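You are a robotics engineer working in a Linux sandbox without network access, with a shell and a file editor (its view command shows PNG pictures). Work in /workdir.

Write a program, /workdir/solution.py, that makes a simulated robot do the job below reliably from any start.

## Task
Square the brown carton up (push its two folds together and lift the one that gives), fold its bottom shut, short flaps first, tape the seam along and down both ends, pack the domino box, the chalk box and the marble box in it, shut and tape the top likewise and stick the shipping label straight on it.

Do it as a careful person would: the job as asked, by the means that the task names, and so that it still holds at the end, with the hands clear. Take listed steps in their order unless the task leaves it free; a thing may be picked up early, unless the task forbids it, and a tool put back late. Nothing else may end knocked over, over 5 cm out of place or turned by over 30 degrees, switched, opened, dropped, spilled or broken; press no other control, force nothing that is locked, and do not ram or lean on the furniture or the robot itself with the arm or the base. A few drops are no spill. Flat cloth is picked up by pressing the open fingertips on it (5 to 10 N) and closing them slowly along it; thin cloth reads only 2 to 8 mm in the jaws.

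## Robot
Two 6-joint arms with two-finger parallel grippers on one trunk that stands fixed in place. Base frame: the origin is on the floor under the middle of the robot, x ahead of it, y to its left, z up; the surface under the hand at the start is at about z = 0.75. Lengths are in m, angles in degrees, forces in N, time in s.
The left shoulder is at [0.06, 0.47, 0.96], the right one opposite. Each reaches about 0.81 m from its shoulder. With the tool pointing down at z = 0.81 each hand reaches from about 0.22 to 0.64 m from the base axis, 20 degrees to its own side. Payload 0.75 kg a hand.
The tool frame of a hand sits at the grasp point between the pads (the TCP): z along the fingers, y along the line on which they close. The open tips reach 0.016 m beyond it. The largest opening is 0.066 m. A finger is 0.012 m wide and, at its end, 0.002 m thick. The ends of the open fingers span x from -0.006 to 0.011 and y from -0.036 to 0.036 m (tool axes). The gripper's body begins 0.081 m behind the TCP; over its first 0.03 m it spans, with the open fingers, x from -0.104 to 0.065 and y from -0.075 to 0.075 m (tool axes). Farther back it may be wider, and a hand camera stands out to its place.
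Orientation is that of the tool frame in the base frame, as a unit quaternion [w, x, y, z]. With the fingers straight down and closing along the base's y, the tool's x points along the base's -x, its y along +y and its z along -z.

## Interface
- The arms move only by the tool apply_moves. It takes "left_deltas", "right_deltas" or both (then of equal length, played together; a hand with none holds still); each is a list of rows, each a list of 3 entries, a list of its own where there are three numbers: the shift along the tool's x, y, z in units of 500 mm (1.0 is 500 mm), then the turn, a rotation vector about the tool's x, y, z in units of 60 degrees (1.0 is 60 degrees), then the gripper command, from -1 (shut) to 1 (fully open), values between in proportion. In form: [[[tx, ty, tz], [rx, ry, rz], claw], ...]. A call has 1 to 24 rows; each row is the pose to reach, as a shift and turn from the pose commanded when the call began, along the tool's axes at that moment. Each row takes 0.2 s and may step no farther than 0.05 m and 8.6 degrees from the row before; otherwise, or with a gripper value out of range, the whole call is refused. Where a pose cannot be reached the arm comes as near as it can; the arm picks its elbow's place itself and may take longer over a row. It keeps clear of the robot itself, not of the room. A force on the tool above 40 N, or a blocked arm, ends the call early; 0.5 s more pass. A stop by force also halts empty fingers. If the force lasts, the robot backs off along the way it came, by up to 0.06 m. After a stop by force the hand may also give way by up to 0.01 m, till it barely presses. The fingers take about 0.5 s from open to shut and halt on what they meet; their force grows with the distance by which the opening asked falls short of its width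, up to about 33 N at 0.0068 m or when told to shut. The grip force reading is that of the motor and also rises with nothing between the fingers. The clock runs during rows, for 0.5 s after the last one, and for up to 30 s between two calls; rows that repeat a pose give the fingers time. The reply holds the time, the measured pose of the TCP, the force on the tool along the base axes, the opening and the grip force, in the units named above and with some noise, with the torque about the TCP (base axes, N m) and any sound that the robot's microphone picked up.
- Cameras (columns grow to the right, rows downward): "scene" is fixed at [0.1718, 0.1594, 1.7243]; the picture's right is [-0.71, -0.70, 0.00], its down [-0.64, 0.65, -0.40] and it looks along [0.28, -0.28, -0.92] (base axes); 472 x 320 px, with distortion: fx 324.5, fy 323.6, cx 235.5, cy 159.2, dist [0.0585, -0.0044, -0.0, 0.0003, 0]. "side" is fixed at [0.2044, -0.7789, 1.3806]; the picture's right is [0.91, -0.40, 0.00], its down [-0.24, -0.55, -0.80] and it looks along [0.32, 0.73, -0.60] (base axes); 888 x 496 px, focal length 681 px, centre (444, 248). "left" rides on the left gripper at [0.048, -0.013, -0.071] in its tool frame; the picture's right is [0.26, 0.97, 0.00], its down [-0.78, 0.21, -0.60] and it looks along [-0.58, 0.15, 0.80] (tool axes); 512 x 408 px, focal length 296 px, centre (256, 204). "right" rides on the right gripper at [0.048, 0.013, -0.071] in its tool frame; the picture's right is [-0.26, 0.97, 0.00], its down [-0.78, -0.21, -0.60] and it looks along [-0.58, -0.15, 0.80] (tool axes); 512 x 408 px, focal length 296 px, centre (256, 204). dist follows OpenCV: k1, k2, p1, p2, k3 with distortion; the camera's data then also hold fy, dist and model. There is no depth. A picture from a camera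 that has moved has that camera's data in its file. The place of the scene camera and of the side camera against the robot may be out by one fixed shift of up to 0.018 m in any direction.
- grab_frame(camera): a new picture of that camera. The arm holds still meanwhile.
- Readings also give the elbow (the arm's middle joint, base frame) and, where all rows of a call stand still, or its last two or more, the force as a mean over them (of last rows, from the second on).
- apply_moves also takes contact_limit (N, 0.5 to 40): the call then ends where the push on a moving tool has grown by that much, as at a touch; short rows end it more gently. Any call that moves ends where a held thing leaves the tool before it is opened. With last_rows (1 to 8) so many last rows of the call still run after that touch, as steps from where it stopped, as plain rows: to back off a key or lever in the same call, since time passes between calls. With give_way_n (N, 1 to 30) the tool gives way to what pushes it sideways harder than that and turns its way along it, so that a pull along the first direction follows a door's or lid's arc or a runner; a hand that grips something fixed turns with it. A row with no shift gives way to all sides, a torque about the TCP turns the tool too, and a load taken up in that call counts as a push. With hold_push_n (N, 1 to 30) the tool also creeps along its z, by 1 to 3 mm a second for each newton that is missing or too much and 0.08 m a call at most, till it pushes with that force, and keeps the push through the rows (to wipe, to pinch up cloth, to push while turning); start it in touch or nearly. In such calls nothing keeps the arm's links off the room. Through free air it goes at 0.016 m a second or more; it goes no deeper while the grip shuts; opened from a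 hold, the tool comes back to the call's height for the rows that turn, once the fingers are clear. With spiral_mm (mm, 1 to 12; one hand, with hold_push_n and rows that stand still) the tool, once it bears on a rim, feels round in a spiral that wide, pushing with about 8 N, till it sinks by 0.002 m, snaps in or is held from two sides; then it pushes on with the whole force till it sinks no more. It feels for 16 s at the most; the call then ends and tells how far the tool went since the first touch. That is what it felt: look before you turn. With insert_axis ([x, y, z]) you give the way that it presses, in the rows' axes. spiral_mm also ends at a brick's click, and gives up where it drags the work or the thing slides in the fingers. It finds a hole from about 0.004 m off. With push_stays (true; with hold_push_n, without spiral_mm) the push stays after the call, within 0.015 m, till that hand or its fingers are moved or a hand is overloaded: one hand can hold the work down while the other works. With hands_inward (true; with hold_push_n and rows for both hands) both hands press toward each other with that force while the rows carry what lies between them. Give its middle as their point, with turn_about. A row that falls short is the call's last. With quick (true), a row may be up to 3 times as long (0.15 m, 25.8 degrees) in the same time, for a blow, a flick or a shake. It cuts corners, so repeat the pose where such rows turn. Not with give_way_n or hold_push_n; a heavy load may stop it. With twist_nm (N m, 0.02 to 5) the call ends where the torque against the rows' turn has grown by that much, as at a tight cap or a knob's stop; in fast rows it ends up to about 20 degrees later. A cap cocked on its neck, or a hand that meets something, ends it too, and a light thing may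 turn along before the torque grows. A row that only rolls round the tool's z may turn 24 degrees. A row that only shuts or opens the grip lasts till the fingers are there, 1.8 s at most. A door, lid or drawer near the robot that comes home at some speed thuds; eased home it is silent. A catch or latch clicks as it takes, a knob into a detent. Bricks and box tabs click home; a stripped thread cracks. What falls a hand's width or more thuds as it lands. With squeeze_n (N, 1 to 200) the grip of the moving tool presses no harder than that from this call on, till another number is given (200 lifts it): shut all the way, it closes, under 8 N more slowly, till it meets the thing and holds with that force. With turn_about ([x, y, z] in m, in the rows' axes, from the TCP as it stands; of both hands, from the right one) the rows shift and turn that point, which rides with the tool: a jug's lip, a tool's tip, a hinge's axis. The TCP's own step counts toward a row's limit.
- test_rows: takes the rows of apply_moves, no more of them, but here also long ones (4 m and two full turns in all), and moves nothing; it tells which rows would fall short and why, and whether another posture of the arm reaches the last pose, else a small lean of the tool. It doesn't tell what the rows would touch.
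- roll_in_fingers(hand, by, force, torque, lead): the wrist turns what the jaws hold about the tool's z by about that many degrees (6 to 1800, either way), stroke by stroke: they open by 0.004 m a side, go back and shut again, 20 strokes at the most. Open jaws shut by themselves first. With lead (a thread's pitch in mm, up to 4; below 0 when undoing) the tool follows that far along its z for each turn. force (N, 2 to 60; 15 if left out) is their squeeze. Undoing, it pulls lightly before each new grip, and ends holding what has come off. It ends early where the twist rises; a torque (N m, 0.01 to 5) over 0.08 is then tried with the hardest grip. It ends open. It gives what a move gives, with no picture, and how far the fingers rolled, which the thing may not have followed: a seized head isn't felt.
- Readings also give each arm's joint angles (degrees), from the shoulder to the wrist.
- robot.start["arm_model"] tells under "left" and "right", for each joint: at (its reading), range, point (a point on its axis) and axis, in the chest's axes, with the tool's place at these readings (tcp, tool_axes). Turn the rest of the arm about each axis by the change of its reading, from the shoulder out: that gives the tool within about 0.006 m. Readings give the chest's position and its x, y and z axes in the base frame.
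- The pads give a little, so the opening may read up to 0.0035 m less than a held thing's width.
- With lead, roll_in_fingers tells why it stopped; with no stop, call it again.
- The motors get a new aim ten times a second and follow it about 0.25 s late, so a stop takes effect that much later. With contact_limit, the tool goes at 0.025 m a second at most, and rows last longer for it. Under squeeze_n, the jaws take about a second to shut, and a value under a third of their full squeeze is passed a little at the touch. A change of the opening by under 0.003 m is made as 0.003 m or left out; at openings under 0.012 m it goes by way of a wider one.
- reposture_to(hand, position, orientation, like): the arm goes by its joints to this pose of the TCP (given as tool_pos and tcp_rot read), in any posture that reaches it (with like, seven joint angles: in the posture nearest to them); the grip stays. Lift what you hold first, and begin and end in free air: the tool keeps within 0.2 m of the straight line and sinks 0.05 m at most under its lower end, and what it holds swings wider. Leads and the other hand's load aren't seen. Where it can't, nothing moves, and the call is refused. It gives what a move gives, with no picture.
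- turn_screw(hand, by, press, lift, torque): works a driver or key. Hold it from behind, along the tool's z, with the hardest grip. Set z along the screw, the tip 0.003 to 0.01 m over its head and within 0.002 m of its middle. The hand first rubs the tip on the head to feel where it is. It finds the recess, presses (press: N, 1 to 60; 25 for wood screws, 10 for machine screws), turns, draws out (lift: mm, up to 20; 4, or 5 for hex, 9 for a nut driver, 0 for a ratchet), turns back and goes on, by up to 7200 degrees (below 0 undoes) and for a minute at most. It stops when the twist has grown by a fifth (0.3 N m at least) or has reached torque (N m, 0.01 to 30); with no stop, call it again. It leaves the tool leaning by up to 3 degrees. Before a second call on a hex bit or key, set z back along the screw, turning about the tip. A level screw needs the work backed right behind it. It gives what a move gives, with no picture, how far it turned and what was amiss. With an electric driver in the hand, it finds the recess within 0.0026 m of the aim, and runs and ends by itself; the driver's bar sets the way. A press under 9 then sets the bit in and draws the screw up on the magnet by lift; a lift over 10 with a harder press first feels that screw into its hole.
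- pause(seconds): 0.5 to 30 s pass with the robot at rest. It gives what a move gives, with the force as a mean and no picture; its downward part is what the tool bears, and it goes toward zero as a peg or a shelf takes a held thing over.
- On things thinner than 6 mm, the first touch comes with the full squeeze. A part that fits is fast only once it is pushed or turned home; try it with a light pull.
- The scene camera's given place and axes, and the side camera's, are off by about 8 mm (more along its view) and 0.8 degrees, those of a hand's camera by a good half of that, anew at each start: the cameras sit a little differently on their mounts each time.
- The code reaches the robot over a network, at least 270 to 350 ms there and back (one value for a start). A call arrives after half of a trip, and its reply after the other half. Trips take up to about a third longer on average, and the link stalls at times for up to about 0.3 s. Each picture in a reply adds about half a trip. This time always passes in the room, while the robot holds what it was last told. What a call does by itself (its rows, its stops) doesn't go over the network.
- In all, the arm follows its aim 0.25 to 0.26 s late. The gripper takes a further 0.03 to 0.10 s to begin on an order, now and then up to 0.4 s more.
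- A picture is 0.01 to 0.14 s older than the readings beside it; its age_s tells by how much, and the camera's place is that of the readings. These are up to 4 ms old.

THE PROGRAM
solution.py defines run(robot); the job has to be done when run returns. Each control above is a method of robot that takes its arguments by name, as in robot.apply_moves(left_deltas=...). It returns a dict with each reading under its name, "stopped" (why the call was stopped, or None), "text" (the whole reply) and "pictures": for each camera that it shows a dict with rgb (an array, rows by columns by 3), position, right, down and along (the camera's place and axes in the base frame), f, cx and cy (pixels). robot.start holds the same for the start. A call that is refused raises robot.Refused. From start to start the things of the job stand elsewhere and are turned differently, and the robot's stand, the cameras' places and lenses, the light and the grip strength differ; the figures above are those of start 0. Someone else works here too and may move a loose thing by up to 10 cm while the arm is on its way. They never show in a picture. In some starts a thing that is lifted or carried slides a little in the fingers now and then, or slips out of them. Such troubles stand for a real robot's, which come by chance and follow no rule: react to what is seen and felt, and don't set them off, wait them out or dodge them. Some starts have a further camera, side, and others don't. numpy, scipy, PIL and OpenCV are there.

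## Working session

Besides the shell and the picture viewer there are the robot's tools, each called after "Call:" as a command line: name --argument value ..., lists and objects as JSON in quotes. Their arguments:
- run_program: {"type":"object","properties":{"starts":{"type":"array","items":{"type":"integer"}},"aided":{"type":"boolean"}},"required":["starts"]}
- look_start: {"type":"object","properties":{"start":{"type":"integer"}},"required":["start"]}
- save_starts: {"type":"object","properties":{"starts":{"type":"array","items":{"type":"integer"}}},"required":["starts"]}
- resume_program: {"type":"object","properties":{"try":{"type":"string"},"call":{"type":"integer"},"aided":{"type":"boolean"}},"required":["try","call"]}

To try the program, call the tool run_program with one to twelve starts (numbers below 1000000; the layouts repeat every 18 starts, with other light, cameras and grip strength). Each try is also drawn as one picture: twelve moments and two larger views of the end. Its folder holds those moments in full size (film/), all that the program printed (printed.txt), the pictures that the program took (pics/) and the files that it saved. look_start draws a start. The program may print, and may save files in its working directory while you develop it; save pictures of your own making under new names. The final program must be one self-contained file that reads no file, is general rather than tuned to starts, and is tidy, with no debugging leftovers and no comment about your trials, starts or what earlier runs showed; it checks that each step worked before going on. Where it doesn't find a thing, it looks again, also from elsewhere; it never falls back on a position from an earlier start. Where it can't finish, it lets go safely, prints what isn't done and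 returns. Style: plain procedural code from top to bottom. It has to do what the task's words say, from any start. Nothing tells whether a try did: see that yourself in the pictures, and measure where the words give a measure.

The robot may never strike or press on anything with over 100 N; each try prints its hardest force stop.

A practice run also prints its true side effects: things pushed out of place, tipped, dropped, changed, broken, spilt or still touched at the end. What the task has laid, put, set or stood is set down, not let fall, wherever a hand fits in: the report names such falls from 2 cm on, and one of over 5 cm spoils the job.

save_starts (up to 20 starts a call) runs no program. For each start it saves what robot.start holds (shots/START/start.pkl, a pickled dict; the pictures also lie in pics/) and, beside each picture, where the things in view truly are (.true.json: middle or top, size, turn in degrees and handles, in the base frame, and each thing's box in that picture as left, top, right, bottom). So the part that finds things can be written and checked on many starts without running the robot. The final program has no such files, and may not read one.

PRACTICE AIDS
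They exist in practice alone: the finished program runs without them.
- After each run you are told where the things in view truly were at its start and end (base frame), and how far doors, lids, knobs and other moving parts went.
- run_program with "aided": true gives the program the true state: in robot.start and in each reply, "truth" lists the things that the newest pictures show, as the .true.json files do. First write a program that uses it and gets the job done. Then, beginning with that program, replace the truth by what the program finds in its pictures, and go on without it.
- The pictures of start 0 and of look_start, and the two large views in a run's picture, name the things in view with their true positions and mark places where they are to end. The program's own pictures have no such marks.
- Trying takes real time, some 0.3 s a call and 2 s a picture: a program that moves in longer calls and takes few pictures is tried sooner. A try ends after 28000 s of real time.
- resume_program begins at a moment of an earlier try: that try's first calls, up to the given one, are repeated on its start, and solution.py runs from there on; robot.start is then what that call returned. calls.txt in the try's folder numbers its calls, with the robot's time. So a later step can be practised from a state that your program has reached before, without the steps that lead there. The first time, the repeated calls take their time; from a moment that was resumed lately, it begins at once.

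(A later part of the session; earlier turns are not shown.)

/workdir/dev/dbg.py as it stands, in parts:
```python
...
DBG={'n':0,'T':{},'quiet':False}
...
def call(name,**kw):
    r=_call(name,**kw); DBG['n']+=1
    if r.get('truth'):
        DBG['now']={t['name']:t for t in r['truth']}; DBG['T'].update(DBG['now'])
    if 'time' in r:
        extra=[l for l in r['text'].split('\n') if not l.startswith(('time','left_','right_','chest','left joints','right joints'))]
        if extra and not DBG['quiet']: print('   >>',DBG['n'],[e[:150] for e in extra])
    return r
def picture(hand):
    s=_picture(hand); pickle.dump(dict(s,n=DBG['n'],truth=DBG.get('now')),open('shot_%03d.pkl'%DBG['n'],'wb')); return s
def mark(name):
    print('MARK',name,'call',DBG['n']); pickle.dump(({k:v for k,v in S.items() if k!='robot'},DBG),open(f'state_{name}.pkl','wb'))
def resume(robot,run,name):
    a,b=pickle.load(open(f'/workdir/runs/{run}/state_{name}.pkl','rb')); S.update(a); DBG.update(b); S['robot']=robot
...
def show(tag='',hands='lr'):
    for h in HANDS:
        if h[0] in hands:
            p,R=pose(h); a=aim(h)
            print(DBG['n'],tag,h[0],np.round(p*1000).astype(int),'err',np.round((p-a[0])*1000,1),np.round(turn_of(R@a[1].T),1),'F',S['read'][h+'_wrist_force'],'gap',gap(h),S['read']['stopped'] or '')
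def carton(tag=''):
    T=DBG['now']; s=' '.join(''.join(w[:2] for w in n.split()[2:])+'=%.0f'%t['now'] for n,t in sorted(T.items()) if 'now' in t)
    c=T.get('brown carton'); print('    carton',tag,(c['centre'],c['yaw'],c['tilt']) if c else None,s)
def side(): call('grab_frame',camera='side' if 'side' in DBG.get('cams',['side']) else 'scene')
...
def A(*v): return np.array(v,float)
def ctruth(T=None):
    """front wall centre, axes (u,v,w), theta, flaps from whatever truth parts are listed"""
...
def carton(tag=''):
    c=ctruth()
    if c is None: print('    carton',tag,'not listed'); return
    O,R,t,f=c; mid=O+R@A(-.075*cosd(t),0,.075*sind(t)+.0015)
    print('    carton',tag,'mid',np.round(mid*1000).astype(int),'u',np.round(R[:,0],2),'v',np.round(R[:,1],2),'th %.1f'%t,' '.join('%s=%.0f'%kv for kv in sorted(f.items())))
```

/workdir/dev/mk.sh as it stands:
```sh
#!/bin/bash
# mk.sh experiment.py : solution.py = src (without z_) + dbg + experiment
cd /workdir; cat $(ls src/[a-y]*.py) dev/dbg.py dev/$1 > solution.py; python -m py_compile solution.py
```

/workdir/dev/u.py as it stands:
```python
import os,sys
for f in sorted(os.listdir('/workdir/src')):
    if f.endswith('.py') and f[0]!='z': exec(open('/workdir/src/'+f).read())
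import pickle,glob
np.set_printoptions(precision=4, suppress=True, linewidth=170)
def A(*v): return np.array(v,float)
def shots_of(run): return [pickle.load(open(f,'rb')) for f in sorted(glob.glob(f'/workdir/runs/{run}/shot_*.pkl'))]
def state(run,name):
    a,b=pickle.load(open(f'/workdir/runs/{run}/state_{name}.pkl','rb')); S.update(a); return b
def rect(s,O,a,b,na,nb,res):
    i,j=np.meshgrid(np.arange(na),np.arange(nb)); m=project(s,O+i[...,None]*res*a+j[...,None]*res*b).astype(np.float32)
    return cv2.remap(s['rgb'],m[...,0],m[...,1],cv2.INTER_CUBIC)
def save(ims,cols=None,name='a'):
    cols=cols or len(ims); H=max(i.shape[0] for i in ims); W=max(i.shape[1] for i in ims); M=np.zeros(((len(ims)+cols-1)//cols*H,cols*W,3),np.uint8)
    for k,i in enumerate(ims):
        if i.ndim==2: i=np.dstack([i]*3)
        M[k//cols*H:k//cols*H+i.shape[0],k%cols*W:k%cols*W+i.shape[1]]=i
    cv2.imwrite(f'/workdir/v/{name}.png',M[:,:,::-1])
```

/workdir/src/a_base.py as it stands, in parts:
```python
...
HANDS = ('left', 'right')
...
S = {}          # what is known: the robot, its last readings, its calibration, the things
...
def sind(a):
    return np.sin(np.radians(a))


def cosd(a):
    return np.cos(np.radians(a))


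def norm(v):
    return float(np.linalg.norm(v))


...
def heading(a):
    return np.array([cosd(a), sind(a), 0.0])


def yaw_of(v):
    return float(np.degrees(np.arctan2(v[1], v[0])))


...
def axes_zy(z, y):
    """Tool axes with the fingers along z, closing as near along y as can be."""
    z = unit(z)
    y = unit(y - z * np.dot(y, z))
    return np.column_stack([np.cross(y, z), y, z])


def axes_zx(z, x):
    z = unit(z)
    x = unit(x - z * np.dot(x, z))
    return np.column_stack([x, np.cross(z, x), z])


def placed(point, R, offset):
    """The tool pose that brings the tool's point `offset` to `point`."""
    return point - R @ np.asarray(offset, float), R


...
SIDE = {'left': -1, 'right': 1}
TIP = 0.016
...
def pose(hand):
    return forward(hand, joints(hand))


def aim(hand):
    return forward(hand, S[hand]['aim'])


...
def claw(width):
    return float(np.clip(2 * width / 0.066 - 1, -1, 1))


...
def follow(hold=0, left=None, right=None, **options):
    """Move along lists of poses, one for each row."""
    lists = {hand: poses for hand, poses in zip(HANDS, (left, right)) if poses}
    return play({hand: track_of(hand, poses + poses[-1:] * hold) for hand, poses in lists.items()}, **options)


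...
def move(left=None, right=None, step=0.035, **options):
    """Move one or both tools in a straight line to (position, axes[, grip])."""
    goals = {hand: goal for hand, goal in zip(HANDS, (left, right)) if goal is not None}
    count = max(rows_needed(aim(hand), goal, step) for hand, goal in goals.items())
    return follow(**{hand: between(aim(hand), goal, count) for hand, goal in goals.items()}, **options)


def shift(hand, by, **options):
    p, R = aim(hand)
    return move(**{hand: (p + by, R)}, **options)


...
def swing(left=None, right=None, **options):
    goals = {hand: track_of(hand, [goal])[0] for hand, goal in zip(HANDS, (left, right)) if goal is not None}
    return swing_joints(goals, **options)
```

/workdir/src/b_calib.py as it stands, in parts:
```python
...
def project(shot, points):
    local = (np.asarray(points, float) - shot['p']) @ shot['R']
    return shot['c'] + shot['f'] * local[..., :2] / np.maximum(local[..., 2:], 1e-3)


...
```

Call:
resume_program --try "013_start1" --call 48 --aided true

```text
start 1: the program ran to its end; ended at 232 s after 91 calls; force stops 1, the hardest at 49 N; side effects: none; picture: runs/020_start1/film.png
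truly, at the start (base frame, m): domino box middle [0.273, 0.247, 0.773], turned -98.0 degrees; brown carton inside top [0.317, -0.008, 0.828], turned -90.0 degrees; chalk box middle [0.361, 0.214, 0.77], turned -91.0 degrees; marble box middle [0.375, 0.323, 0.778], turned -87.0 degrees; shipping label middle [0.487, 0.228, 0.831], turned -95.0 degrees; brown carton left wall middle [0.362, 0.027, 0.758], turned to 2.0 degrees (shut 90.0, open 0.0); brown carton front bottom flap middle [0.273, -0.009, 0.752], turned to 0.0 degrees (shut 90.0, open 0.0); brown carton left bottom flap middle [0.277, 0.027, 0.758], turned to 0.0 degrees (shut 90.0, open 0.0); brown carton back wall middle [0.363, -0.158, 0.761], turned to 178.0 degrees (shut 90.0, open 0.0); brown carton front top flap middle [0.451, -0.008, 0.752], turned to 0.0 degrees (shut 90.0, open 0.0); brown carton left top flap middle [0.447, 0.028, 0.758], turned to 0.0 degrees (shut 90.0, open 0.0); brown carton back bottom flap middle [0.274, -0.158, 0.761], turned to 0.0 degrees (shut 90.0, open 0.0); brown carton back top flap middle [0.452, -0.157, 0.761], turned to 0.0 degrees (shut 90.0, open 0.0); black packing board middle [0.391, 0.272, 0.753], turned -95.0 degrees; brown carton right wall middle [0.363, -0.193, 0.754], turned to 2.0 degrees (shut 90.0, open 0.0); brown carton right bottom flap middle [0.278, -0.194, 0.754], turned to -0.0 degrees (shut 90.0, open 0.0)
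truly, at the end (base frame, m): brown carton middle [0.36, 0.015, 0.752], turned -98.0 degrees; domino box middle [0.273, 0.247, 0.773], turned -98.0 degrees; brown carton inside top [0.315, 0.021, 0.828], turned -98.0 degrees; chalk box middle [0.361, 0.214, 0.77], turned -91.0 degrees; marble box middle [0.375, 0.323, 0.778], turned -87.0 degrees; shipping label middle [0.487, 0.228, 0.831], turned -95.0 degrees; brown carton left wall middle [0.364, 0.049, 0.758], turned to 2.0 degrees (shut 90.0, open 0.0); brown carton left bottom flap middle [0.28, 0.061, 0.758], turned to -0.0 degrees (shut 90.0, open 0.0); brown carton right wall middle [0.333, -0.169, 0.754], turned to 2.0 degrees (shut 90.0, open 0.0); brown carton front bottom flap middle [0.272, 0.027, 0.752], turned to 0.3 degrees (shut 90.0, open 0.0); brown carton right top flap middle [0.418, -0.181, 0.754], turned to 0.2 degrees (shut 90.0, open 0.0); brown carton back wall middle [0.338, -0.134, 0.761], turned to 178.0 degrees (shut 90.0, open 0.0); brown carton left top flap middle [0.449, 0.037, 0.758], turned to -0.3 degrees (shut 90.0, open 0.0); brown carton back top flap middle [0.426, -0.146, 0.761], turned to 0.2 degrees (shut 90.0, open 0.0); brown carton right bottom flap middle [0.249, -0.157, 0.754], turned to 0.1 degrees (shut 90.0, open 0.0); brown carton front top flap middle [0.447, 0.002, 0.752], turned to 0.4 degrees (shut 90.0, open 0.0)
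truly, parts that move: brown carton left wall turns from 90 (shut) to 0 (open) degrees: 2 at the start, 2 to 2 on the way, 2 at the end; brown carton front bottom flap turns from 90 (shut) to 0 (open) degrees: 0 at the start, 0 to 0.3 on the way, 0.3 at the end; brown carton left bottom flap turns from 90 (shut) to 0 (open) degrees: 0 at the start, 0 to 0 on the way, -0 at the end; brown carton back wall turns from 90 (shut) to 0 (open) degrees: 178 at the start, 178 to 178 on the way, 178 at the end; brown carton front top flap turns from 90 (shut) to 0 (open) degrees: 0 at the start, 0 to 0.4 on the way, 0.4 at the end; brown carton left top flap turns from 90 (shut) to 0 (open) degrees: 0 at the start, -0.3 to 0 on the way, -0.3 at the end; brown carton back bottom flap turns from 90 (shut) to 0 (open) degrees: 0 at the start, 0 to 0.2 on the way, 0.2 at the end; brown carton back top flap turns from 90 (shut) to 0 (open) degrees: 0 at the start, 0 to 0.2 on the way, 0.2 at the end
('s', 28, 0) ('y', -10, 3.5) touch [-2.1 -3.8] h [0.1 3.3] [-0.1 16. ] [(10, 6, 2.0), (15, 14, 2.0), (16, 17, 2.0), (18, 20, 2.0), (19, 23, 2.0)] then 2.0
    carton  mid [365 -79 756] u [0.01 1.   0.  ] v [ 1.   -0.01  0.  ] th 2.0 babo=0 bat=0 fbo=0 lbo=0 lt=0 rbo=-0
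('s', 28, 2) ('y', -10, 3.5) touch [-2.1 -4. ] h [0.2 3.5] [ 0.  17.1] [(11, 7, 2.0), (13, 12, 2.0), (14, 16, 2.0), (17, 18, 2.0), (19, 21, 2.0)] then 2.0
    carton  mid [368 -79 756] u [0.02 1.   0.  ] v [ 1.   -0.02  0.  ] th 2.0 babo=0 bat=0 fbo=0 lbo=0 lt=0 rbo=-0
('s', 28, 0) ('y', -10, 6) touch [-2.1 -3.9] h [-0.1  6. ] [-0.1 19.8] [(10, 7, 2.0), (12, 13, 2.0), (16, 17, 2.0), (19, 19, 2.0), (20, 21, 2.0)] then 2.0
    carton  mid [361 -70 757] u [0.07 1.   0.03] v [ 1.   -0.07  0.  ] th 2.0 babo=0 bat=0 fbo=0 lbo=0 lt=0 rbo=-0
('s', 28, 0) ('y', 0, 3.5) touch [0.6 6.7] h [6.5 4.6] [ 5.  23.1] [(4, 1, 2.0), (6, 2, 2.0), (7, 4, 2.0), (8, 4, 2.0), (8, 4, 2.0)] then 2.0
    carton  mid [354 -77 761] u [0.13 0.99 0.05] v [ 0.99 -0.13  0.  ] th 2.0 babo=0 bat=0 fbo=-0 lbo=0 lt=0 rbo=0
('s', 22, 0) ('y', -10, 3.5) touch [ 1.4 -2.1] h [1.5 7.8] [ 0.1 23.6] [(6, 0, 2.0), (7, 2, 2.0), (7, 4, 2.0), (8, 4, 2.0), (10, 3, 2.0)] then 2.0
    carton  mid [351 -74 761] u [0.14 0.99 0.06] v [ 0.99 -0.14  0.  ] th 2.0 babo=0 bat=0 fbo=0 lbo=0 lt=0 rbo=0
('s', 10, 0) ('y', -10, 3.5) touch [ 4.4 -0.9] h [1.  4.5] [ 2.5 22.1] [(7, 2, 2.0), (6, 4, 2.0), (6, 6, 2.0), (6, 7, 2.0), (7, 6, 2.0)] then 2.0
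    carton  mid [349 -59 756] u [0.14 0.99 0.  ] v [ 0.99 -0.14  0.  ] th 2.0 babo=0 bat=0 fbo=0 lbo=0 lt=-0 rbo=0
('o', 12, 2.5) ('y', -10, 3.5) touch [ 5.3 -3.1] h [1.8 4.8] [ 3.5 22.9] [(5, 0, 2.0), (5, 1, 2.0), (4, 3, 2.0), (6, 4, 2.0), (7, 4, 2.0)] then 2.0
    carton  mid [349 -60 756] u [0.14 0.99 0.  ] v [ 0.99 -0.14  0.  ] th 2.0 bat=0 fbo=0 ft=0 lbo=-0 lt=-0 rbo=0
```

```bash
cd /workdir; cat > dev/e13.py <<'E'
def th(): return ctruth()[2]
def run(robot):
    resume(robot,'013_start1','down'); DBG['quiet']=True
    O=A(0.362,-0.008,0.75); u=Y
    off={'left':A(0.002,-0.002,TIP),'right':A(0.002,0.002,TIP)}; sg={'left':1,'right':-1}; end={'left':0.11,'right':-0.26}
    def tip(h,d,z,lam):
        R=axes_zy(-Z*cosd(lam)-sg[h]*u*sind(lam),u); return (*placed(O+u*(end[h]+sg[h]*d)+Z*z,R,off[h]),-1)
    hs=lambda: A(*[(pose(h)[0]+pose(h)[1]@off[h])[2]-0.75 for h in HANDS])
    both=lambda d,z,lam,**k: move(**{h:tip(h,d,z[i],lam[i]) for i,h in enumerate(HANDS)},**k)
    F=lambda: (round(S['read']['left_wrist_force'][1]),round(-S['read']['right_wrist_force'][1]),th())
    move(left=(aim('left')[0]+Z*0.03,aim('left')[1]),right=(aim('right')[0]+Z*0.03,aim('right')[1]))
    both(0.016,(0.03,0.03),(10,10)); both(0.016,(-0.006,-0.007),(10,10),step=0.008,hold=1); z0=hs(); print('touch',z0)
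    z=z0+0.003; both(0.011,z+0.006,(10,10)); both(0.009,z,(10,10),step=0.004,hold=1); e=hs()-z; print(e); z=z-0.7*e
    both(-0.004,z,(10,10),step=0.004,hold=2); print('h',hs()-z0,F()); picture('left'); picture('right')
    both(-0.004,z+0.1,(10,10),step=0.015,hold=2); print(F()); carton(); mark('air')
    for lam in (20,30,40,50):
        both(-0.004,z+0.1,(lam,lam),step=0.015,hold=2); print(lam,F()); carton()
        if th()>3: break
    picture('left'); picture('right')
    for d in (0.006,0.008,0.01,0.013,0.018):
        both(-d,z+0.1,(lam,lam),step=0.005,hold=2); print(d,F()); carton()
    picture('left'); picture('right'); side()
E
dev/mk.sh e13.py
```

```text
(no output)
```

Call:
resume_program --try "013_start1" --call 48 --aided true

```text
start 1: the program ran to its end; ended at 105 s after 23 calls; force stops 0; side effects: parcel is still touched; parcel left is still touched; parcel right is still touched; picture: runs/021_start1/film.png
truly, at the start (base frame, m): domino box middle [0.273, 0.247, 0.773], turned -98.0 degrees; brown carton inside top [0.317, -0.008, 0.828], turned -90.0 degrees; chalk box middle [0.361, 0.214, 0.77], turned -91.0 degrees; marble box middle [0.375, 0.323, 0.778], turned -87.0 degrees; shipping label middle [0.487, 0.228, 0.831], turned -95.0 degrees; brown carton left wall middle [0.362, 0.027, 0.758], turned to 2.0 degrees (shut 90.0, open 0.0); brown carton front bottom flap middle [0.273, -0.009, 0.752], turned to 0.0 degrees (shut 90.0, open 0.0); brown carton left bottom flap middle [0.277, 0.027, 0.758], turned to 0.0 degrees (shut 90.0, open 0.0); brown carton back wall middle [0.363, -0.158, 0.761], turned to 178.0 degrees (shut 90.0, open 0.0); brown carton front top flap middle [0.451, -0.008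, 0.752], turned to 0.0 degrees (shut 90.0, open 0.0); brown carton left top flap middle [0.447, 0.028, 0.758], turned to 0.0 degrees (shut 90.0, open 0.0); brown carton back bottom flap middle [0.274, -0.158, 0.761], turned to 0.0 degrees (shut 90.0, open 0.0); brown carton back top flap middle [0.452, -0.157, 0.761], turned to 0.0 degrees (shut 90.0, open 0.0); black packing board middle [0.391, 0.272, 0.753], turned -95.0 degrees; brown carton right wall middle [0.363, -0.193, 0.754], turned to 2.0 degrees (shut 90.0, open 0.0); brown carton right bottom flap middle [0.278, -0.194, 0.754], turned to -0.0 degrees (shut 90.0, open 0.0)
truly, at the end (base frame, m): brown carton middle [0.364, -0.012, 0.813], turned -91.0 degrees; domino box middle [0.273, 0.247, 0.773], turned -98.0 degrees; brown carton inside top [0.32, -0.036, 0.887], turned -91.0 degrees; chalk box middle [0.361, 0.214, 0.77], turned -91.0 degrees; marble box middle [0.375, 0.323, 0.778], turned -87.0 degrees; shipping label middle [0.487, 0.228, 0.831], turned -95.0 degrees; brown carton left wall middle [0.365, 0.027, 0.887], turned to 47.1 degrees (shut 90.0, open 0.0); brown carton right wall middle [0.363, -0.184, 0.816], turned to 47.1 degrees (shut 90.0, open 0.0); brown carton left top flap middle [0.45, 0.027, 0.886], turned to 0.0 degrees (shut 90.0, open 0.0); brown carton left bottom flap middle [0.28, 0.028, 0.889], turned to 0.0 degrees (shut 90.0, open 0.0); brown carton back wall middle [0.364, -0.144, 0.89], turned to 132.9 degrees (shut 90.0, open 0.0); brown carton right bottom flap middle [0.278, -0.183, 0.817], turned to -0.0 degrees (shut 90.0, open 0.0); red tape gun middle [0.358, -0.389, 0.785], turned 10.0 degrees; brown carton back top flap middle [0.453, -0.145, 0.888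], turned to 0.0 degrees (shut 90.0, open 0.0); brown carton back bottom flap middle [0.275, -0.144, 0.891], turned to 0.0 degrees (shut 90.0, open 0.0); brown carton front top flap middle [0.452, -0.013, 0.811], turned to -0.0 degrees (shut 90.0, open 0.0)
truly, parts that move: brown carton left wall turns from 90 (shut) to 0 (open) degrees: 2 at the start, 2 to 47.1 on the way, 47.1 at the end; brown carton front bottom flap turns from 90 (shut) to 0 (open) degrees: 0 at the start, 0 to 0 on the way, 0 at the end; brown carton left bottom flap turns from 90 (shut) to 0 (open) degrees: 0 at the start, 0 to 0 on the way, 0 at the end; brown carton back wall turns from 90 (shut) to 0 (open) degrees: 178 at the start, 132.9 to 178 on the way, 132.9 at the end; brown carton front top flap turns from 90 (shut) to 0 (open) degrees: 0 at the start, 0 to 0 on the way, -0 at the end; brown carton left top flap turns from 90 (shut) to 0 (open) degrees: 0 at the start, 0 to 0 on the way, 0 at the end; brown carton back bottom flap turns from 90 (shut) to 0 (open) degrees: 0 at the start, 0 to 0 on the way, 0 at the end; brown carton back top flap turns from 90 (shut) to 0 (open) degrees: 0 at the start, 0 to 0 on the way, 0 at the end
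touch [-0.0014 -0.0028]
[-0.0016  0.0003]
h [0.0019 0.0025] (11, 8, 2.0)
(4, 5, 2.0)
    carton  mid [362 -77 856] u [0.   1.   0.01] v [ 1. -0.  0.] th 2.0 bat=0 fbo=0 ft=0 lbo=0 lt=0 rbo=-0
MARK air call 57
20 (-2, 1, 2.0)
    carton  mid [364 -78 856] u [0. 1. 0.] v [ 1. -0.  0.] th 2.0 bat=0 fbo=0 ft=0 lbo=0 lt=0 rbo=-0
30 (-1, 3, 2.0)
    carton  mid [364 -78 856] u [0. 1. 0.] v [ 1. -0.  0.] th 2.0 bat=0 fbo=0 ft=0 lbo=0 lt=0 rbo=-0
40 (1, 3, 2.0)
    carton  mid [364 -78 855] u [0. 1. 0.] v [ 1.   -0.    0.01] th 2.0 babo=0 bat=0 ft=0 lbo=0 lt=0 rbo=-0
50 (4, 4, 2.0)
    carton  mid [364 -79 854] u [0. 1. 0.] v [ 1.   -0.   -0.01] th 2.0 babo=0 bat=0 ft=0 lbo=0 lt=0 rbo=-0
0.006 (10, 8, 2.0)
    carton  mid [364 -79 853] u [ 0.  1. -0.] v [ 1.   -0.   -0.01] th 2.0 babo=0 bat=0 ft=0 lbo=0 lt=0 rbo=-0
0.008 (14, 11, 2.0)
    carton  mid [365 -79 852] u [ 0.01  1.   -0.  ] v [ 1.   -0.01 -0.01] th 2.0 babo=0 bat=0 ft=0 lbo=0 lt=0 rbo=-0
0.01 (17, 14, 2.0)
    carton  mid [367 -79 850] u [ 0.  1. -0.] v [ 1.   -0.   -0.01] th 2.0 babo=0 bat=0 ft=0 lbo=0 lt=0 rbo=-0
0.013 (21, 18, 2.0)
    carton  mid [368 -79 849] u [ 0.01  1.   -0.  ] v [ 1.   -0.01 -0.01] th 2.0 babo=0 bat=0 ft=0 lbo=0 lt=0 rbo=-0
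0.018 (19, 15, 16.1)
    carton  mid [369 -78 848] u [0.01 1.   0.09] v [ 1.   -0.01 -0.01] th 16.1 babo=0 bat=0 ft=-0 lbo=0 lt=0 rbo=-0
```

```bash
cd /workdir; ls runs/021_start1/pics; cat > /tmp/t.py <<'E'
exec(open('/workdir/dev/u.py').read())
sh=shots_of('021_start1'); ims=[]
for s in sh[:6]:
    p,R=s['tool']; c=project(s,p+R[:,2]*0.016).astype(int); x,y=c
    im=s['rgb'][max(y-45,0):y+45,x-60:x+60]; ims.append(cv2.resize(im,None,fx=3,fy=3,interpolation=cv2.INTER_CUBIC))
save([ims[i] for i in (0,2,4,1,3,5)],3)
E
python /tmp/t.py
```

```text
072_left.json
072_left.png
073_right.json
073_right.png
081_left.json
081_left.png
082_right.json
082_right.png
089_left.json
089_left.png
090_right.json
090_right.png
091_side.json
091_side.png
```

View /workdir/v/a.png

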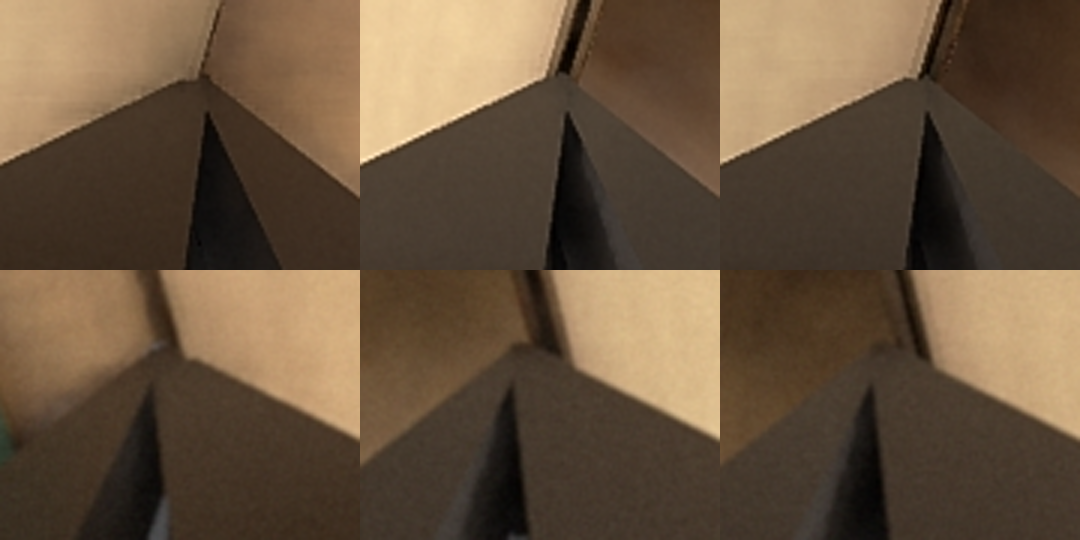

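```bash
cd /workdir
cat > dev/e12.py <<'E'
def th(): return ctruth()[2]
def run(robot):
    resume(robot,'013_start1','down'); DBG['quiet']=True; z0=A(-0.0021,-0.0039)
    for Lk,Rk in ((('s',28,0),('x',0,2)),(('s',28,3),('x',0,2)),(('s',28,0),('x',-17,1)),(('s',28,0),('x',-17,3.5)),(('s',28,3),('x',-17,3.5)),(('s',10,2),('x',-17,3.5)),(('s',28,0),('x',15,1)),(('s',28,0),('s',-25,3)),(('s',10,2),('s',10,1))):
        O,R,t,_=ctruth(); u=heading(yaw_of(R[:,0])); O=A(O[0],O[1],0.75)-0.03*R[:,1]
        lam=Lk[1]; RL=axes_zy(-Z*cosd(lam)-u*sind(lam),u); offL=A(0.002,0,TIP+0.001); gL=-1
        mu=Rk[1]; zR=-Z*cosd(mu)-u*sind(mu); RR=axes_zx(zR,u) if Rk[0]=='x' else axes_zy(zR,u); offR=A(0.007,0,TIP) if Rk[0]=='x' else A(0.002,0,TIP+0.001)
        tipL=lambda du,z: (*placed(O+u*du+Z*z,RL,offL),gL)
        tipR=lambda du,z: (*placed(O+u*du+Z*z,RR,offR),1 if Rk[0]=='x' else -1)
        hs=lambda: A(*[(pose(h)[0]+pose(h)[1]@o)[2]-0.75 for h,o in(('left',offL),('right',offR))])
        move(left=(aim('left')[0]+Z*0.03,aim('left')[1]),right=(aim('right')[0]+Z*0.03,aim('right')[1]))
        move(left=tipL(0.124,0.03),right=tipR(-0.274,0.03))
        move(left=tipL(0.124,-0.006),right=tipR(-0.274,-0.007),step=0.008,hold=1)
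        z0=hs(); zl=z0[0]+Lk[2]/1000; zr=z0[1]+Rk[2]/1000
        for k in range(2):
            move(left=tipL(0.121-0.003*k,zl+0.001),right=tipR(-0.271+0.003*k,zr),step=0.004,hold=1); e=hs()-z0-A(Lk[2],Rk[2])/1000; zl-=e[0]*0.7; zr-=e[1]*0.7
        move(left=tipL(0.11,zl+0.001),right=tipR(-0.257,zr),step=0.004,hold=1)
        z1=hs(); out=[]
        for pre in (0.008,0.012,0.016,0.02,0.024):
            ok=move(left=tipL(0.11-pre*0.3,zl+0.001+pre*0.15),right=tipR(-0.26+pre,zr+0.018),step=0.005,hold=4)
            out.append((round(S['read']['left_wrist_force'][1]),round(-S['read']['right_wrist_force'][1]),th()))
            if th()>3 or not ok: break
        z2=hs(); c=ctruth()
        print(Lk,Rk,'touch',np.round(z0*1000,1),'h',np.round((z1-z0)*1000,1),np.round((z2-z0)*1000,1),'Cz %.1f'%(1000*(c[0]+c[1]@A(-.11-.15*cosd(c[2]),0,.0015+.15*sind(c[2])))[2]-750),out,ok)
        move(left=tipL(0.11,zl),right=tipR(-0.258,zr),step=0.005); move(left=tipL(0.122,0.002),right=tipR(-0.272,0.002),step=0.008)
        carton()
E
dev/mk.sh e12.py
```

```text
(no output)
```

Call:
resume_program --try "013_start1" --call 48 --aided true

```text
start 1: the program ran to its end; ended at 255 s after 105 calls; force stops 0; side effects: none; picture: runs/022_start1/film.png
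truly, at the start (base frame, m): domino box middle [0.273, 0.247, 0.773], turned -98.0 degrees; brown carton inside top [0.317, -0.008, 0.828], turned -90.0 degrees; chalk box middle [0.361, 0.214, 0.77], turned -91.0 degrees; marble box middle [0.375, 0.323, 0.778], turned -87.0 degrees; shipping label middle [0.487, 0.228, 0.831], turned -95.0 degrees; brown carton left wall middle [0.362, 0.027, 0.758], turned to 2.0 degrees (shut 90.0, open 0.0); brown carton front bottom flap middle [0.273, -0.009, 0.752], turned to 0.0 degrees (shut 90.0, open 0.0); brown carton left bottom flap middle [0.277, 0.027, 0.758], turned to 0.0 degrees (shut 90.0, open 0.0); brown carton back wall middle [0.363, -0.158, 0.761], turned to 178.0 degrees (shut 90.0, open 0.0); brown carton front top flap middle [0.451, -0.008, 0.752], turned to 0.0 degrees (shut 90.0, open 0.0); brown carton left top flap middle [0.447, 0.028, 0.758], turned to 0.0 degrees (shut 90.0, open 0.0); brown carton back bottom flap middle [0.274, -0.158, 0.761], turned to 0.0 degrees (shut 90.0, open 0.0); brown carton back top flap middle [0.452, -0.157, 0.761], turned to 0.0 degrees (shut 90.0, open 0.0); black packing board middle [0.391, 0.272, 0.753], turned -95.0 degrees; brown carton right wall middle [0.363, -0.193, 0.754], turned to 2.0 degrees (shut 90.0, open 0.0); brown carton right bottom flap middle [0.278, -0.194, 0.754], turned to -0.0 degrees (shut 90.0, open 0.0)
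truly, at the end (base frame, m): brown carton middle [0.372, 0.044, 0.752], turned -92.0 degrees; domino box middle [0.275, 0.249, 0.773], turned -97.0 degrees; brown carton inside top [0.328, 0.045, 0.828], turned -92.0 degrees; chalk box middle [0.358, 0.238, 0.77], turned -92.0 degrees; marble box middle [0.376, 0.327, 0.778], turned -86.0 degrees; shipping label middle [0.489, 0.232, 0.831], turned -94.0 degrees; brown carton right wall middle [0.366, -0.141, 0.754], turned to 2.0 degrees (shut 90.0, open 0.0); brown carton left wall middle [0.373, 0.079, 0.758], turned to 2.0 degrees (shut 90.0, open 0.0); brown carton left bottom flap middle [0.288, 0.082, 0.758], turned to 0.0 degrees (shut 90.0, open 0.0); brown carton right bottom flap middle [0.281, -0.138, 0.755], turned to 0.2 degrees (shut 90.0, open 0.0); brown carton back wall middle [0.367, -0.106, 0.761], turned to 178.0 degrees (shut 90.0, open 0.0); black packing board middle [0.392, 0.275, 0.753], turned -94.0 degrees; brown carton front bottom flap middle [0.283, 0.047, 0.752], turned to 0.3 degrees (shut 90.0, open 0.0); brown carton back bottom flap middle [0.278, -0.103, 0.761], turned to -0.0 degrees (shut 90.0, open 0.0); brown carton left top flap middle [0.458, 0.076, 0.759], turned to -0.8 degrees (shut 90.0, open 0.0); brown carton back top flap middle [0.456, -0.109, 0.761], turned to 0.0 degrees (shut 90.0, open 0.0)
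truly, parts that move: brown carton left wall turns from 90 (shut) to 0 (open) degrees: 2 at the start, 2 to 7.6 on the way, 2 at the end; brown carton front bottom flap turns from 90 (shut) to 0 (open) degrees: 0 at the start, 0 to 0.3 on the way, 0.3 at the end; brown carton left bottom flap turns from 90 (shut) to 0 (open) degrees: 0 at the start, 0 to 0 on the way, 0 at the end; brown carton back wall turns from 90 (shut) to 0 (open) degrees: 178 at the start, 172.4 to 178 on the way, 178 at the end; brown carton front top flap turns from 90 (shut) to 0 (open) degrees: 0 at the start, 0 to 0 on the way, 0 at the end; brown carton left top flap turns from 90 (shut) to 0 (open) degrees: 0 at the start, -0.8 to 0 on the way, -0.8 at the end; brown carton back bottom flap turns from 90 (shut) to 0 (open) degrees: 0 at the start, -0.4 to 0 on the way, -0 at the end; brown carton back top flap turns from 90 (shut) to 0 (open) degrees: 0 at the start, 0 to 0 on the way, 0 at the end
('s', 28, 0) ('x', 0, 2) touch [-2.1  3.3] h [ 0. -0.] [ 0.  12.4] Cz 18.9 [(16, 10, 2.0), (19, 17, 2.0), (21, 20, 2.0), (21, 25, 2.0), (22, 28, 2.0)] True
    carton  mid [365 -78 756] u [-0.  1.  0.] v [ 1.  0. -0.] th 2.0 babo=-0 fbo=0 lbo=0 lt=-0 rbo=-0
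('s', 28, 3) ('x', 0, 2) touch [-2.2 -2.6] h [0.3 2.1] [-0.2 14.9] Cz 17.9 [(12, 6, 2.0), (15, 16, 2.0), (20, 20, 2.0), (21, 24, 2.0), (25, 28, 2.0)] True
    carton  mid [367 -71 756] u [-0.01  1.    0.  ] v [ 1.    0.01 -0.  ] th 2.0 babo=0 fbo=-0 lbo=0 lt=-0 rbo=-0
('s', 28, 0) ('x', -17, 1) touch [0.5 0.2] h [0.  0.1] [-0.2 10.5] Cz 19.2 [(14, 10, 2.0), (18, 16, 2.0), (21, 23, 2.0), (23, 26, 2.0), (26, 31, 2.0)] True
    carton  mid [373 -65 756] u [-0.02  1.    0.  ] v [ 1.    0.02 -0.  ] th 2.0 babo=-0 fbo=0 lbo=0 lt=-0 rbo=-0
('s', 28, 0) ('x', -17, 3.5) touch [3.1 0.2] h [-1.7  4. ] [-2.5 19.6] Cz 23.8 [(12, 10, 2.0), (14, 12, 7.6)] True
    carton  mid [379 -58 756] u [-0.06  1.    0.  ] v [ 1.    0.06 -0.  ] th 2.0 babo=-0 fbo=0 lbo=0 rbo=-0
('s', 28, 3) ('x', -17, 3.5) touch [ 5.9 -0.2] h [2.8 2.8] [ 5.3 21.5] Cz 8.7 [(4, 0, 2.0), (3, 2, 2.0), (3, 3, 2.0), (3, 3, 2.0), (3, 3, 2.0)] True
    carton  mid [374 -47 756] u [-0.06  1.    0.  ] v [1.   0.06 0.  ] th 2.0 fbo=0 lbo=0 lt=-0 rbo=-0
('s', 10, 2) ('x', -17, 3.5) touch [-2.5 -0.2] h [0.8 3.9] [ 0.1 17.6] Cz 21.2 [(12, 11, 2.0), (13, 17, 6.8)] True
    carton  mid [370 -43 756] u [-0.03  1.    0.  ] v [1.   0.03 0.  ] th 2.0 babo=-0 fbo=0 lbo=0 lt=-0 rbo=-0
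('s', 28, 0) ('x', 15, 1) touch [12.4 -2.4] h [-0.1  0.2] [ 0.5 10.2] Cz 14.3 [(3, 14, 2.0), (2, 23, 2.0), (3, 24, 3.5)] True
    carton  mid [371 -40 756] u [-0.02  1.    0.  ] v [1.   0.02 0.  ] th 2.0 babo=-0 fbo=0 lbo=0 lt=-1 rbo=0
('s', 28, 0) ('s', -25, 3) touch [8.9 3. ] h [-0.6  1. ] [-0.  13.8] Cz 21.0 [(2, 10, 6.1)] True
    carton  mid [367 -36 756] u [0.01 1.   0.  ] v [ 1.   -0.01 -0.  ] th 2.0 babo=-0 fbo=0 lbo=0 lt=-1 rbo=0
('s', 10, 2) ('s', 10, 1) touch [ 3.3 -3.7] h [ 1.7 -0.1] [0.5 7.8] Cz 13.0 [(10, 16, 2.0), (11, 24, 2.0), (12, 26, 2.0), (14, 31, 2.0), (14, 36, 2.0)] True
    carton  mid [369 -31 756] u [0.04 1.   0.  ] v [ 1.   -0.04  0.  ] th 2.0 babo=-0 bat=0 fbo=0 lbo=0 lt=-1 rbo=0
```

```bash
cd /workdir
cat > dev/e14.py <<'E'
ramp=lambda t,a,b: float(np.clip((t-a)/(b-a),0,1))
EDGE={'left':A(-0.003,0,TIP),'right':A(0.008,0,TIP)}
def run(robot):
    resume(robot,'013_start1','down'); DBG['quiet']=True
    O=A(0.362,-0.008,0.75); u=Y; g=claw(0.03)
    def tip(h,du,z,lean):
        R=axes_zx(-Z*cosd(lean)+SIDE[h]*u*sind(lean),u); return (*placed(O+u*du+Z*z,R,EDGE[h]),g)
    edges=lambda: np.array([pose(h)[0]+pose(h)[1]@EDGE[h]-O for h in HANDS])
    span=lambda: norm(edges()[0]-edges()[1])
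    move(left=(aim('left')[0]+Z*0.05,aim('left')[1]),right=(aim('right')[0]+Z*0.05,aim('right')[1]))
    swing(left=tip('left',0.124,0.05,12),right=tip('right',-0.272,0.05,12))
    move(left=tip('left',0.124,0.012,12),right=tip('right',-0.272,0.012,12))
    move(left=tip('left',0.124,-0.004,12),right=tip('right',-0.272,-0.005,12),step=0.006,hold=1)
    z0=edges()[:,2]-0.0023; print('floor',z0); want=A(0.003,0.0092); z=z0+want
    for k in range(2):
        move(left=tip('left',0.12-0.003*k,z[0],12),right=tip('right',-0.269+0.003*k,z[1],12),step=0.004,hold=1); e=edges()[:,2]-z0-want; z=z-0.7*e; print(e)
    dz=z-want
    move(left=tip('left',0.108,z[0],12),right=tip('right',-0.258,z[1],12),step=0.004,hold=1); print(edges()[:,2]-z0); show('touch')
    move(left=tip('left',0.108,z[0],12),right=tip('right',-0.255,z[1]+0.012,12),step=0.004,hold=1); print(span()); show('lift'); carton()
    move(left=tip('left',0.106,z[0]+0.001,12),right=tip('right',-0.249,z[1]+0.016,12),step=0.004,hold=2); print(span()); show('squeeze'); carton()
    move(left=tip('left',0.106,z[0]+0.001,12),right=tip('right',-0.249,z[1]+0.034,12),step=0.004,hold=2); print(span()); show('up'); carton()
    if ctruth()[2]<5: return
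    def both(t):
        s=0.15*(1-cosd(min(t,82)))
        L=tip('left',0.11-s-0.003+0.004*ramp(t,40,70),dz[0]+0.003+0.005*ramp(t,45,65),12+35*ramp(t,45,88))
        return L,tip('right',-0.11-s-0.15*cosd(t)+0.006-0.003*ramp(t,80,110),z0[1]+0.0045+0.15*sind(t)-0.005*ramp(t,50,85),12-12*ramp(t,40,90))
    for a0,a1,d in((17,47,5),(50,70,4),(73,88,3)):
        P=[both(t) for t in range(a0,a1+1,d)]; follow(left=[p[0] for p in P],right=[p[1] for p in P]); show(a1); carton()
    mark('a88'); picture('right')
    p,R=aim('left'); move(left=(p+u*0.03+Z*0.01,R),step=0.01); carton(); move(left=(p+u*0.12+Z*0.2,R)); show('free','r'); carton()
    for a0,a1 in((92,112),(116,132)):
        follow(right=[both(t)[1] for t in range(a0,a1+1,4)]); show(a1,'r'); carton()
    side(); mark('a132')
    follow(right=[(both(t)[1][0]+Z*0.02*ramp(-t,-132,-105),both(t)[1][1]) for t in range(128,100,-4)]); show('back','r'); carton()
    shift('right',Z*0.05); carton(); call('pause',seconds=10); carton(); side(); mark('square')
E
dev/mk.sh e14.py
```

```text
(no output)
```

Call:
resume_program --try "013_start1" --call 48 --aided true

```text
start 1: the program ran to its end; ended at 91 s after 10 calls; force stops 0; side effects: none; picture: runs/023_start1/film.png
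truly, at the start (base frame, m): domino box middle [0.273, 0.247, 0.773], turned -98.0 degrees; brown carton inside top [0.317, -0.008, 0.828], turned -90.0 degrees; chalk box middle [0.361, 0.214, 0.77], turned -91.0 degrees; marble box middle [0.375, 0.323, 0.778], turned -87.0 degrees; shipping label middle [0.487, 0.228, 0.831], turned -95.0 degrees; brown carton left wall middle [0.362, 0.027, 0.758], turned to 2.0 degrees (shut 90.0, open 0.0); brown carton front bottom flap middle [0.273, -0.009, 0.752], turned to 0.0 degrees (shut 90.0, open 0.0); brown carton left bottom flap middle [0.277, 0.027, 0.758], turned to 0.0 degrees (shut 90.0, open 0.0); brown carton back wall middle [0.363, -0.158, 0.761], turned to 178.0 degrees (shut 90.0, open 0.0); brown carton front top flap middle [0.451, -0.008, 0.752], turned to 0.0 degrees (shut 90.0, open 0.0); brown carton left top flap middle [0.447, 0.028, 0.758], turned to 0.0 degrees (shut 90.0, open 0.0); brown carton back bottom flap middle [0.274, -0.158, 0.761], turned to 0.0 degrees (shut 90.0, open 0.0); brown carton back top flap middle [0.452, -0.157, 0.761], turned to 0.0 degrees (shut 90.0, open 0.0); black packing board middle [0.391, 0.272, 0.753], turned -95.0 degrees; brown carton right wall middle [0.363, -0.193, 0.754], turned to 2.0 degrees (shut 90.0, open 0.0); brown carton right bottom flap middle [0.278, -0.194, 0.754], turned to -0.0 degrees (shut 90.0, open 0.0)
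truly, at the end (base frame, m): brown carton middle [0.362, -0.008, 0.752], turned -90.0 degrees; domino box middle [0.273, 0.247, 0.773], turned -98.0 degrees; brown carton inside top [0.317, -0.008, 0.828], turned -90.0 degrees; chalk box middle [0.361, 0.214, 0.77], turned -91.0 degrees; marble box middle [0.375, 0.323, 0.778], turned -87.0 degrees; shipping label middle [0.487, 0.228, 0.831], turned -95.0 degrees; brown carton left wall middle [0.362, 0.027, 0.758], turned to 2.0 degrees (shut 90.0, open 0.0); brown carton right wall middle [0.363, -0.193, 0.754], turned to 2.0 degrees (shut 90.0, open 0.0); brown carton back wall middle [0.363, -0.158, 0.761], turned to 178.0 degrees (shut 90.0, open 0.0); brown carton left top flap middle [0.447, 0.028, 0.758], turned to 0.0 degrees (shut 90.0, open 0.0); brown carton left bottom flap middle [0.277, 0.027, 0.758], turned to 0.0 degrees (shut 90.0, open 0.0); brown carton right bottom flap middle [0.278, -0.194, 0.754], turned to -0.0 degrees (shut 90.0, open 0.0); red tape gun middle [0.358, -0.389, 0.785], turned 10.0 degrees; brown carton back top flap middle [0.452, -0.157, 0.761], turned to 0.0 degrees (shut 90.0, open 0.0); brown carton back bottom flap middle [0.274, -0.158, 0.761], turned to 0.0 degrees (shut 90.0, open 0.0); brown carton front top flap middle [0.451, -0.008, 0.752], turned to 0.0 degrees (shut 90.0, open 0.0)
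truly, parts that move: brown carton left wall turns from 90 (shut) to 0 (open) degrees: 2 at the start, 2 to 2 on the way, 2 at the end; brown carton front bottom flap turns from 90 (shut) to 0 (open) degrees: 0 at the start, 0 to 0 on the way, 0 at the end; brown carton left bottom flap turns from 90 (shut) to 0 (open) degrees: 0 at the start, 0 to 0 on the way, 0 at the end; brown carton back wall turns from 90 (shut) to 0 (open) degrees: 178 at the start, 178 to 178 on the way, 178 at the end; brown carton front top flap turns from 90 (shut) to 0 (open) degrees: 0 at the start, 0 to 0 on the way, 0 at the end; brown carton left top flap turns from 90 (shut) to 0 (open) degrees: 0 at the start, 0 to 0 on the way, 0 at the end; brown carton back bottom flap turns from 90 (shut) to 0 (open) degrees: 0 at the start, 0 to 0 on the way, 0 at the end; brown carton back top flap turns from 90 (shut) to 0 (open) degrees: 0 at the start, 0 to 0 on the way, 0 at the end
floor [-0.0017  0.0024]
[ 0.0018 -0.0002]
[-0.0006  0.0003]
[0.0025 0.0097]
55 touch l [365 110 766] err [2.7 3.7 0.4] [ 0.4 -0.1 -0. ] F [-4.7, 8.3, 6.5] gap 0.03 
55 touch r [ 361 -276  776] err [-0.7  0.8  0.6] [-0.   0.2 -0.1] F [-5.3, -2.1, 1.5] gap 0.03 
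0.36633926279046364
56 lift l [365 109 766] err [2.7 2.9 0.3] [ 0.4 -0.1 -0. ] F [-4.5, 7.4, 4.8] gap 0.03 
56 lift r [ 363 -274  786] err [ 0.7  0.4 -1.2] [-0.3  0.2  0.2] F [-0.1, -0.6, -4.8] gap 0.03 
    carton  mid [362 -83 756] u [-0.01  1.    0.  ] v [1.   0.01 0.  ] th 2.0 babo=0 bat=0 lbo=0 lt=0 rbo=-0
0.35859419840058554
57 squeeze l [364 107 766] err [ 1.9  3.1 -0.9] [ 0.4 -0.   0. ] F [-4.9, 7.2, 2.7] gap 0.03 
57 squeeze r [ 363 -267  791] err [ 1.2  0.7 -0.1] [-0.5  0.   0.1] F [-0.9, 0.2, -4.7] gap 0.03 
    carton  mid [362 -83 756] u [-0.01  1.    0.  ] v [1.   0.01 0.  ] th 2.0 babo=0 bat=0 lbo=0 lt=0 rbo=-0
0.3585076197626984
58 up l [364 106 766] err [ 1.6  2.2 -0.7] [ 0.2 -0.1 -0. ] F [-4.2, 5.9, 3.7] gap 0.03 
58 up r [ 363 -267  810] err [0.6 1.6 0.3] [ 0.1 -0.1 -0.1] F [0.0, -0.7, -5.1] gap 0.03 
    carton  mid [362 -83 756] u [-0.01  1.    0.  ] v [1.   0.01 0.  ] th 2.0 babo=0 bat=0 ft=0 lbo=0 lt=0 rbo=-0
```

```bash
cd /workdir
python - <<'E'
s=open('/workdir/dev/e14.py').read()
s=s.replace("print('floor',z0); want=A(0.003,0.0092)","print('floor',z0); z0[1]-=0.006; want=A(0.0038,0.0092)")
open('/workdir/dev/e14.py','w').write(s)
E
dev/mk.sh e14.py
```

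```text
(no output)
```

Call:
resume_program --try "013_start1" --call 48 --aided true

```text
start 1: the program ran to its end; ended at 91 s after 10 calls; force stops 0; side effects: parcel is still touched; parcel right is still touched; parcel back is still touched; parcel left is still touched; picture: runs/024_start1/film.png
truly, at the start (base frame, m): domino box middle [0.273, 0.247, 0.773], turned -98.0 degrees; brown carton inside top [0.317, -0.008, 0.828], turned -90.0 degrees; chalk box middle [0.361, 0.214, 0.77], turned -91.0 degrees; marble box middle [0.375, 0.323, 0.778], turned -87.0 degrees; shipping label middle [0.487, 0.228, 0.831], turned -95.0 degrees; brown carton left wall middle [0.362, 0.027, 0.758], turned to 2.0 degrees (shut 90.0, open 0.0); brown carton front bottom flap middle [0.273, -0.009, 0.752], turned to 0.0 degrees (shut 90.0, open 0.0); brown carton left bottom flap middle [0.277, 0.027, 0.758], turned to 0.0 degrees (shut 90.0, open 0.0); brown carton back wall middle [0.363, -0.158, 0.761], turned to 178.0 degrees (shut 90.0, open 0.0); brown carton front top flap middle [0.451, -0.008, 0.752], turned to 0.0 degrees (shut 90.0, open 0.0); brown carton left top flap middle [0.447, 0.028, 0.758], turned to 0.0 degrees (shut 90.0, open 0.0); brown carton back bottom flap middle [0.274, -0.158, 0.761], turned to 0.0 degrees (shut 90.0, open 0.0); brown carton back top flap middle [0.452, -0.157, 0.761], turned to 0.0 degrees (shut 90.0, open 0.0); black packing board middle [0.391, 0.272, 0.753], turned -95.0 degrees; brown carton right wall middle [0.363, -0.193, 0.754], turned to 2.0 degrees (shut 90.0, open 0.0); brown carton right bottom flap middle [0.278, -0.194, 0.754], turned to -0.0 degrees (shut 90.0, open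 0.0)
truly, at the end (base frame, m): brown carton middle [0.362, 0.0, 0.759], turned -90.0 degrees; domino box middle [0.273, 0.247, 0.773], turned -98.0 degrees; brown carton inside top [0.317, 0.005, 0.836], turned -90.0 degrees; chalk box middle [0.361, 0.214, 0.77], turned -91.0 degrees; marble box middle [0.375, 0.323, 0.778], turned -87.0 degrees; shipping label middle [0.487, 0.228, 0.831], turned -95.0 degrees; brown carton left wall middle [0.362, 0.036, 0.766], turned to 4.2 degrees (shut 90.0, open 0.0); brown carton right wall middle [0.362, -0.184, 0.777], turned to 4.2 degrees (shut 90.0, open 0.0); brown carton left top flap middle [0.447, 0.036, 0.766], turned to 0.0 degrees (shut 90.0, open 0.0); red tape gun middle [0.358, -0.389, 0.785], turned 10.0 degrees; brown carton left bottom flap middle [0.277, 0.036, 0.766], turned to 0.0 degrees (shut 90.0, open 0.0); brown carton back wall middle [0.362, -0.148, 0.784], turned to 175.8 degrees (shut 90.0, open 0.0); brown carton right bottom flap middle [0.277, -0.184, 0.777], turned to -0.0 degrees (shut 90.0, open 0.0); green side board middle [0.359, -0.403, 0.753], turned -90.0 degrees; brown carton front top flap middle [0.451, 0.0, 0.759], turned to 0.0 degrees (shut 90.0, open 0.0); brown carton front bottom flap middle [0.273, 0.0, 0.759], turned to 0.0 degrees (shut 90.0, open 0.0)
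truly, parts that move: brown carton left wall turns from 90 (shut) to 0 (open) degrees: 2 at the start, 2 to 4.2 on the way, 4.2 at the end; brown carton front bottom flap turns from 90 (shut) to 0 (open) degrees: 0 at the start, 0 to 0 on the way, 0 at the end; brown carton left bottom flap turns from 90 (shut) to 0 (open) degrees: 0 at the start, 0 to 0 on the way, 0 at the end; brown carton back wall turns from 90 (shut) to 0 (open) degrees: 178 at the start, 175.8 to 178 on the way, 175.8 at the end; brown carton front top flap turns from 90 (shut) to 0 (open) degrees: 0 at the start, 0 to 0 on the way, 0 at the end; brown carton left top flap turns from 90 (shut) to 0 (open) degrees: 0 at the start, 0 to 0 on the way, 0 at the end; brown carton back bottom flap turns from 90 (shut) to 0 (open) degrees: 0 at the start, 0 to 0 on the way, 0 at the end; brown carton back top flap turns from 90 (shut) to 0 (open) degrees: 0 at the start, 0 to 0 on the way, 0 at the end
floor [-0.0017  0.0023]
[ 0.0002 -0.0001]
[0.0014 0.0008]
[0.0024 0.009 ]
55 touch l [364 110 766] err [ 1.7  3.9 -0.2] [0.3 0.3 0. ] F [-4.5, 8.1, 4.3] gap 0.03 
55 touch r [ 361 -278  769] err [-0.7 -0.9  0.3] [0.1 0.1 0. ] F [-4.8, -4.7, 3.0] gap 0.03 
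0.37118395587568176
56 lift l [364 110 766] err [ 2.   3.8 -0.3] [ 0.3  0.2 -0.1] F [-3.4, 7.3, 4.0] gap 0.03 
56 lift r [ 363 -278  779] err [ 0.7 -3.9 -2.3] [-0.6  0.3  0.1] F [-0.7, -4.7, -6.0] gap 0.03 
    carton  mid [363 -76 761] u [-0.    1.   -0.02] v [ 1.  0. -0.] th 2.0 fbo=0 ft=0 lbo=0 lt=0 rbo=-0
0.3707750988199669
57 squeeze l [364 111 765] err [ 2.5  6.9 -1.5] [ 0.7  0.3 -0.2] F [-4.5, 14.0, 5.0] gap 0.03 
57 squeeze r [ 363 -276  782] err [ 1.2 -8.1 -3.4] [-0.9  0.5 -0.3] F [-0.8, -9.6, -4.8] gap 0.03 
    carton  mid [362 -75 762] u [ 0.    1.   -0.03] v [ 1. -0. -0.] th 2.3 fbo=0 ft=0 lbo=0 lt=0 rbo=-0
0.3702864764683107
58 up l [365 111 765] err [ 2.9  6.8 -1.5] [ 0.7  0.3 -0.2] F [-4.5, 13.3, 5.8] gap 0.0301 
58 up r [ 363 -275  800] err [ 0.9 -6.4 -2.6] [-0.7  0.2 -0.2] F [0.3, -8.6, -5.2] gap 0.03 
    carton  mid [362 -74 772] u [-0.    1.   -0.07] v [1. 0. 0.] th 4.2 fbo=0 ft=0 lbo=0 lt=0 rbo=-0
```

```bash
cd /workdir; python - <<'E'
s=open('/workdir/dev/e14.py').read()
s=s.replace("-0.249,z[1]+0.016","-0.245,z[1]+0.016").replace("-0.249,z[1]+0.034","-0.245,z[1]+0.034").replace("[2]<5","[2]<3")
s=s.replace("+0.006-0.003*ramp(t,80,110)","+0.009-0.005*ramp(t,70,110)")
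open('/workdir/dev/e14.py','w').write(s)
E
dev/mk.sh e14.py
```

```text
(no output)
```

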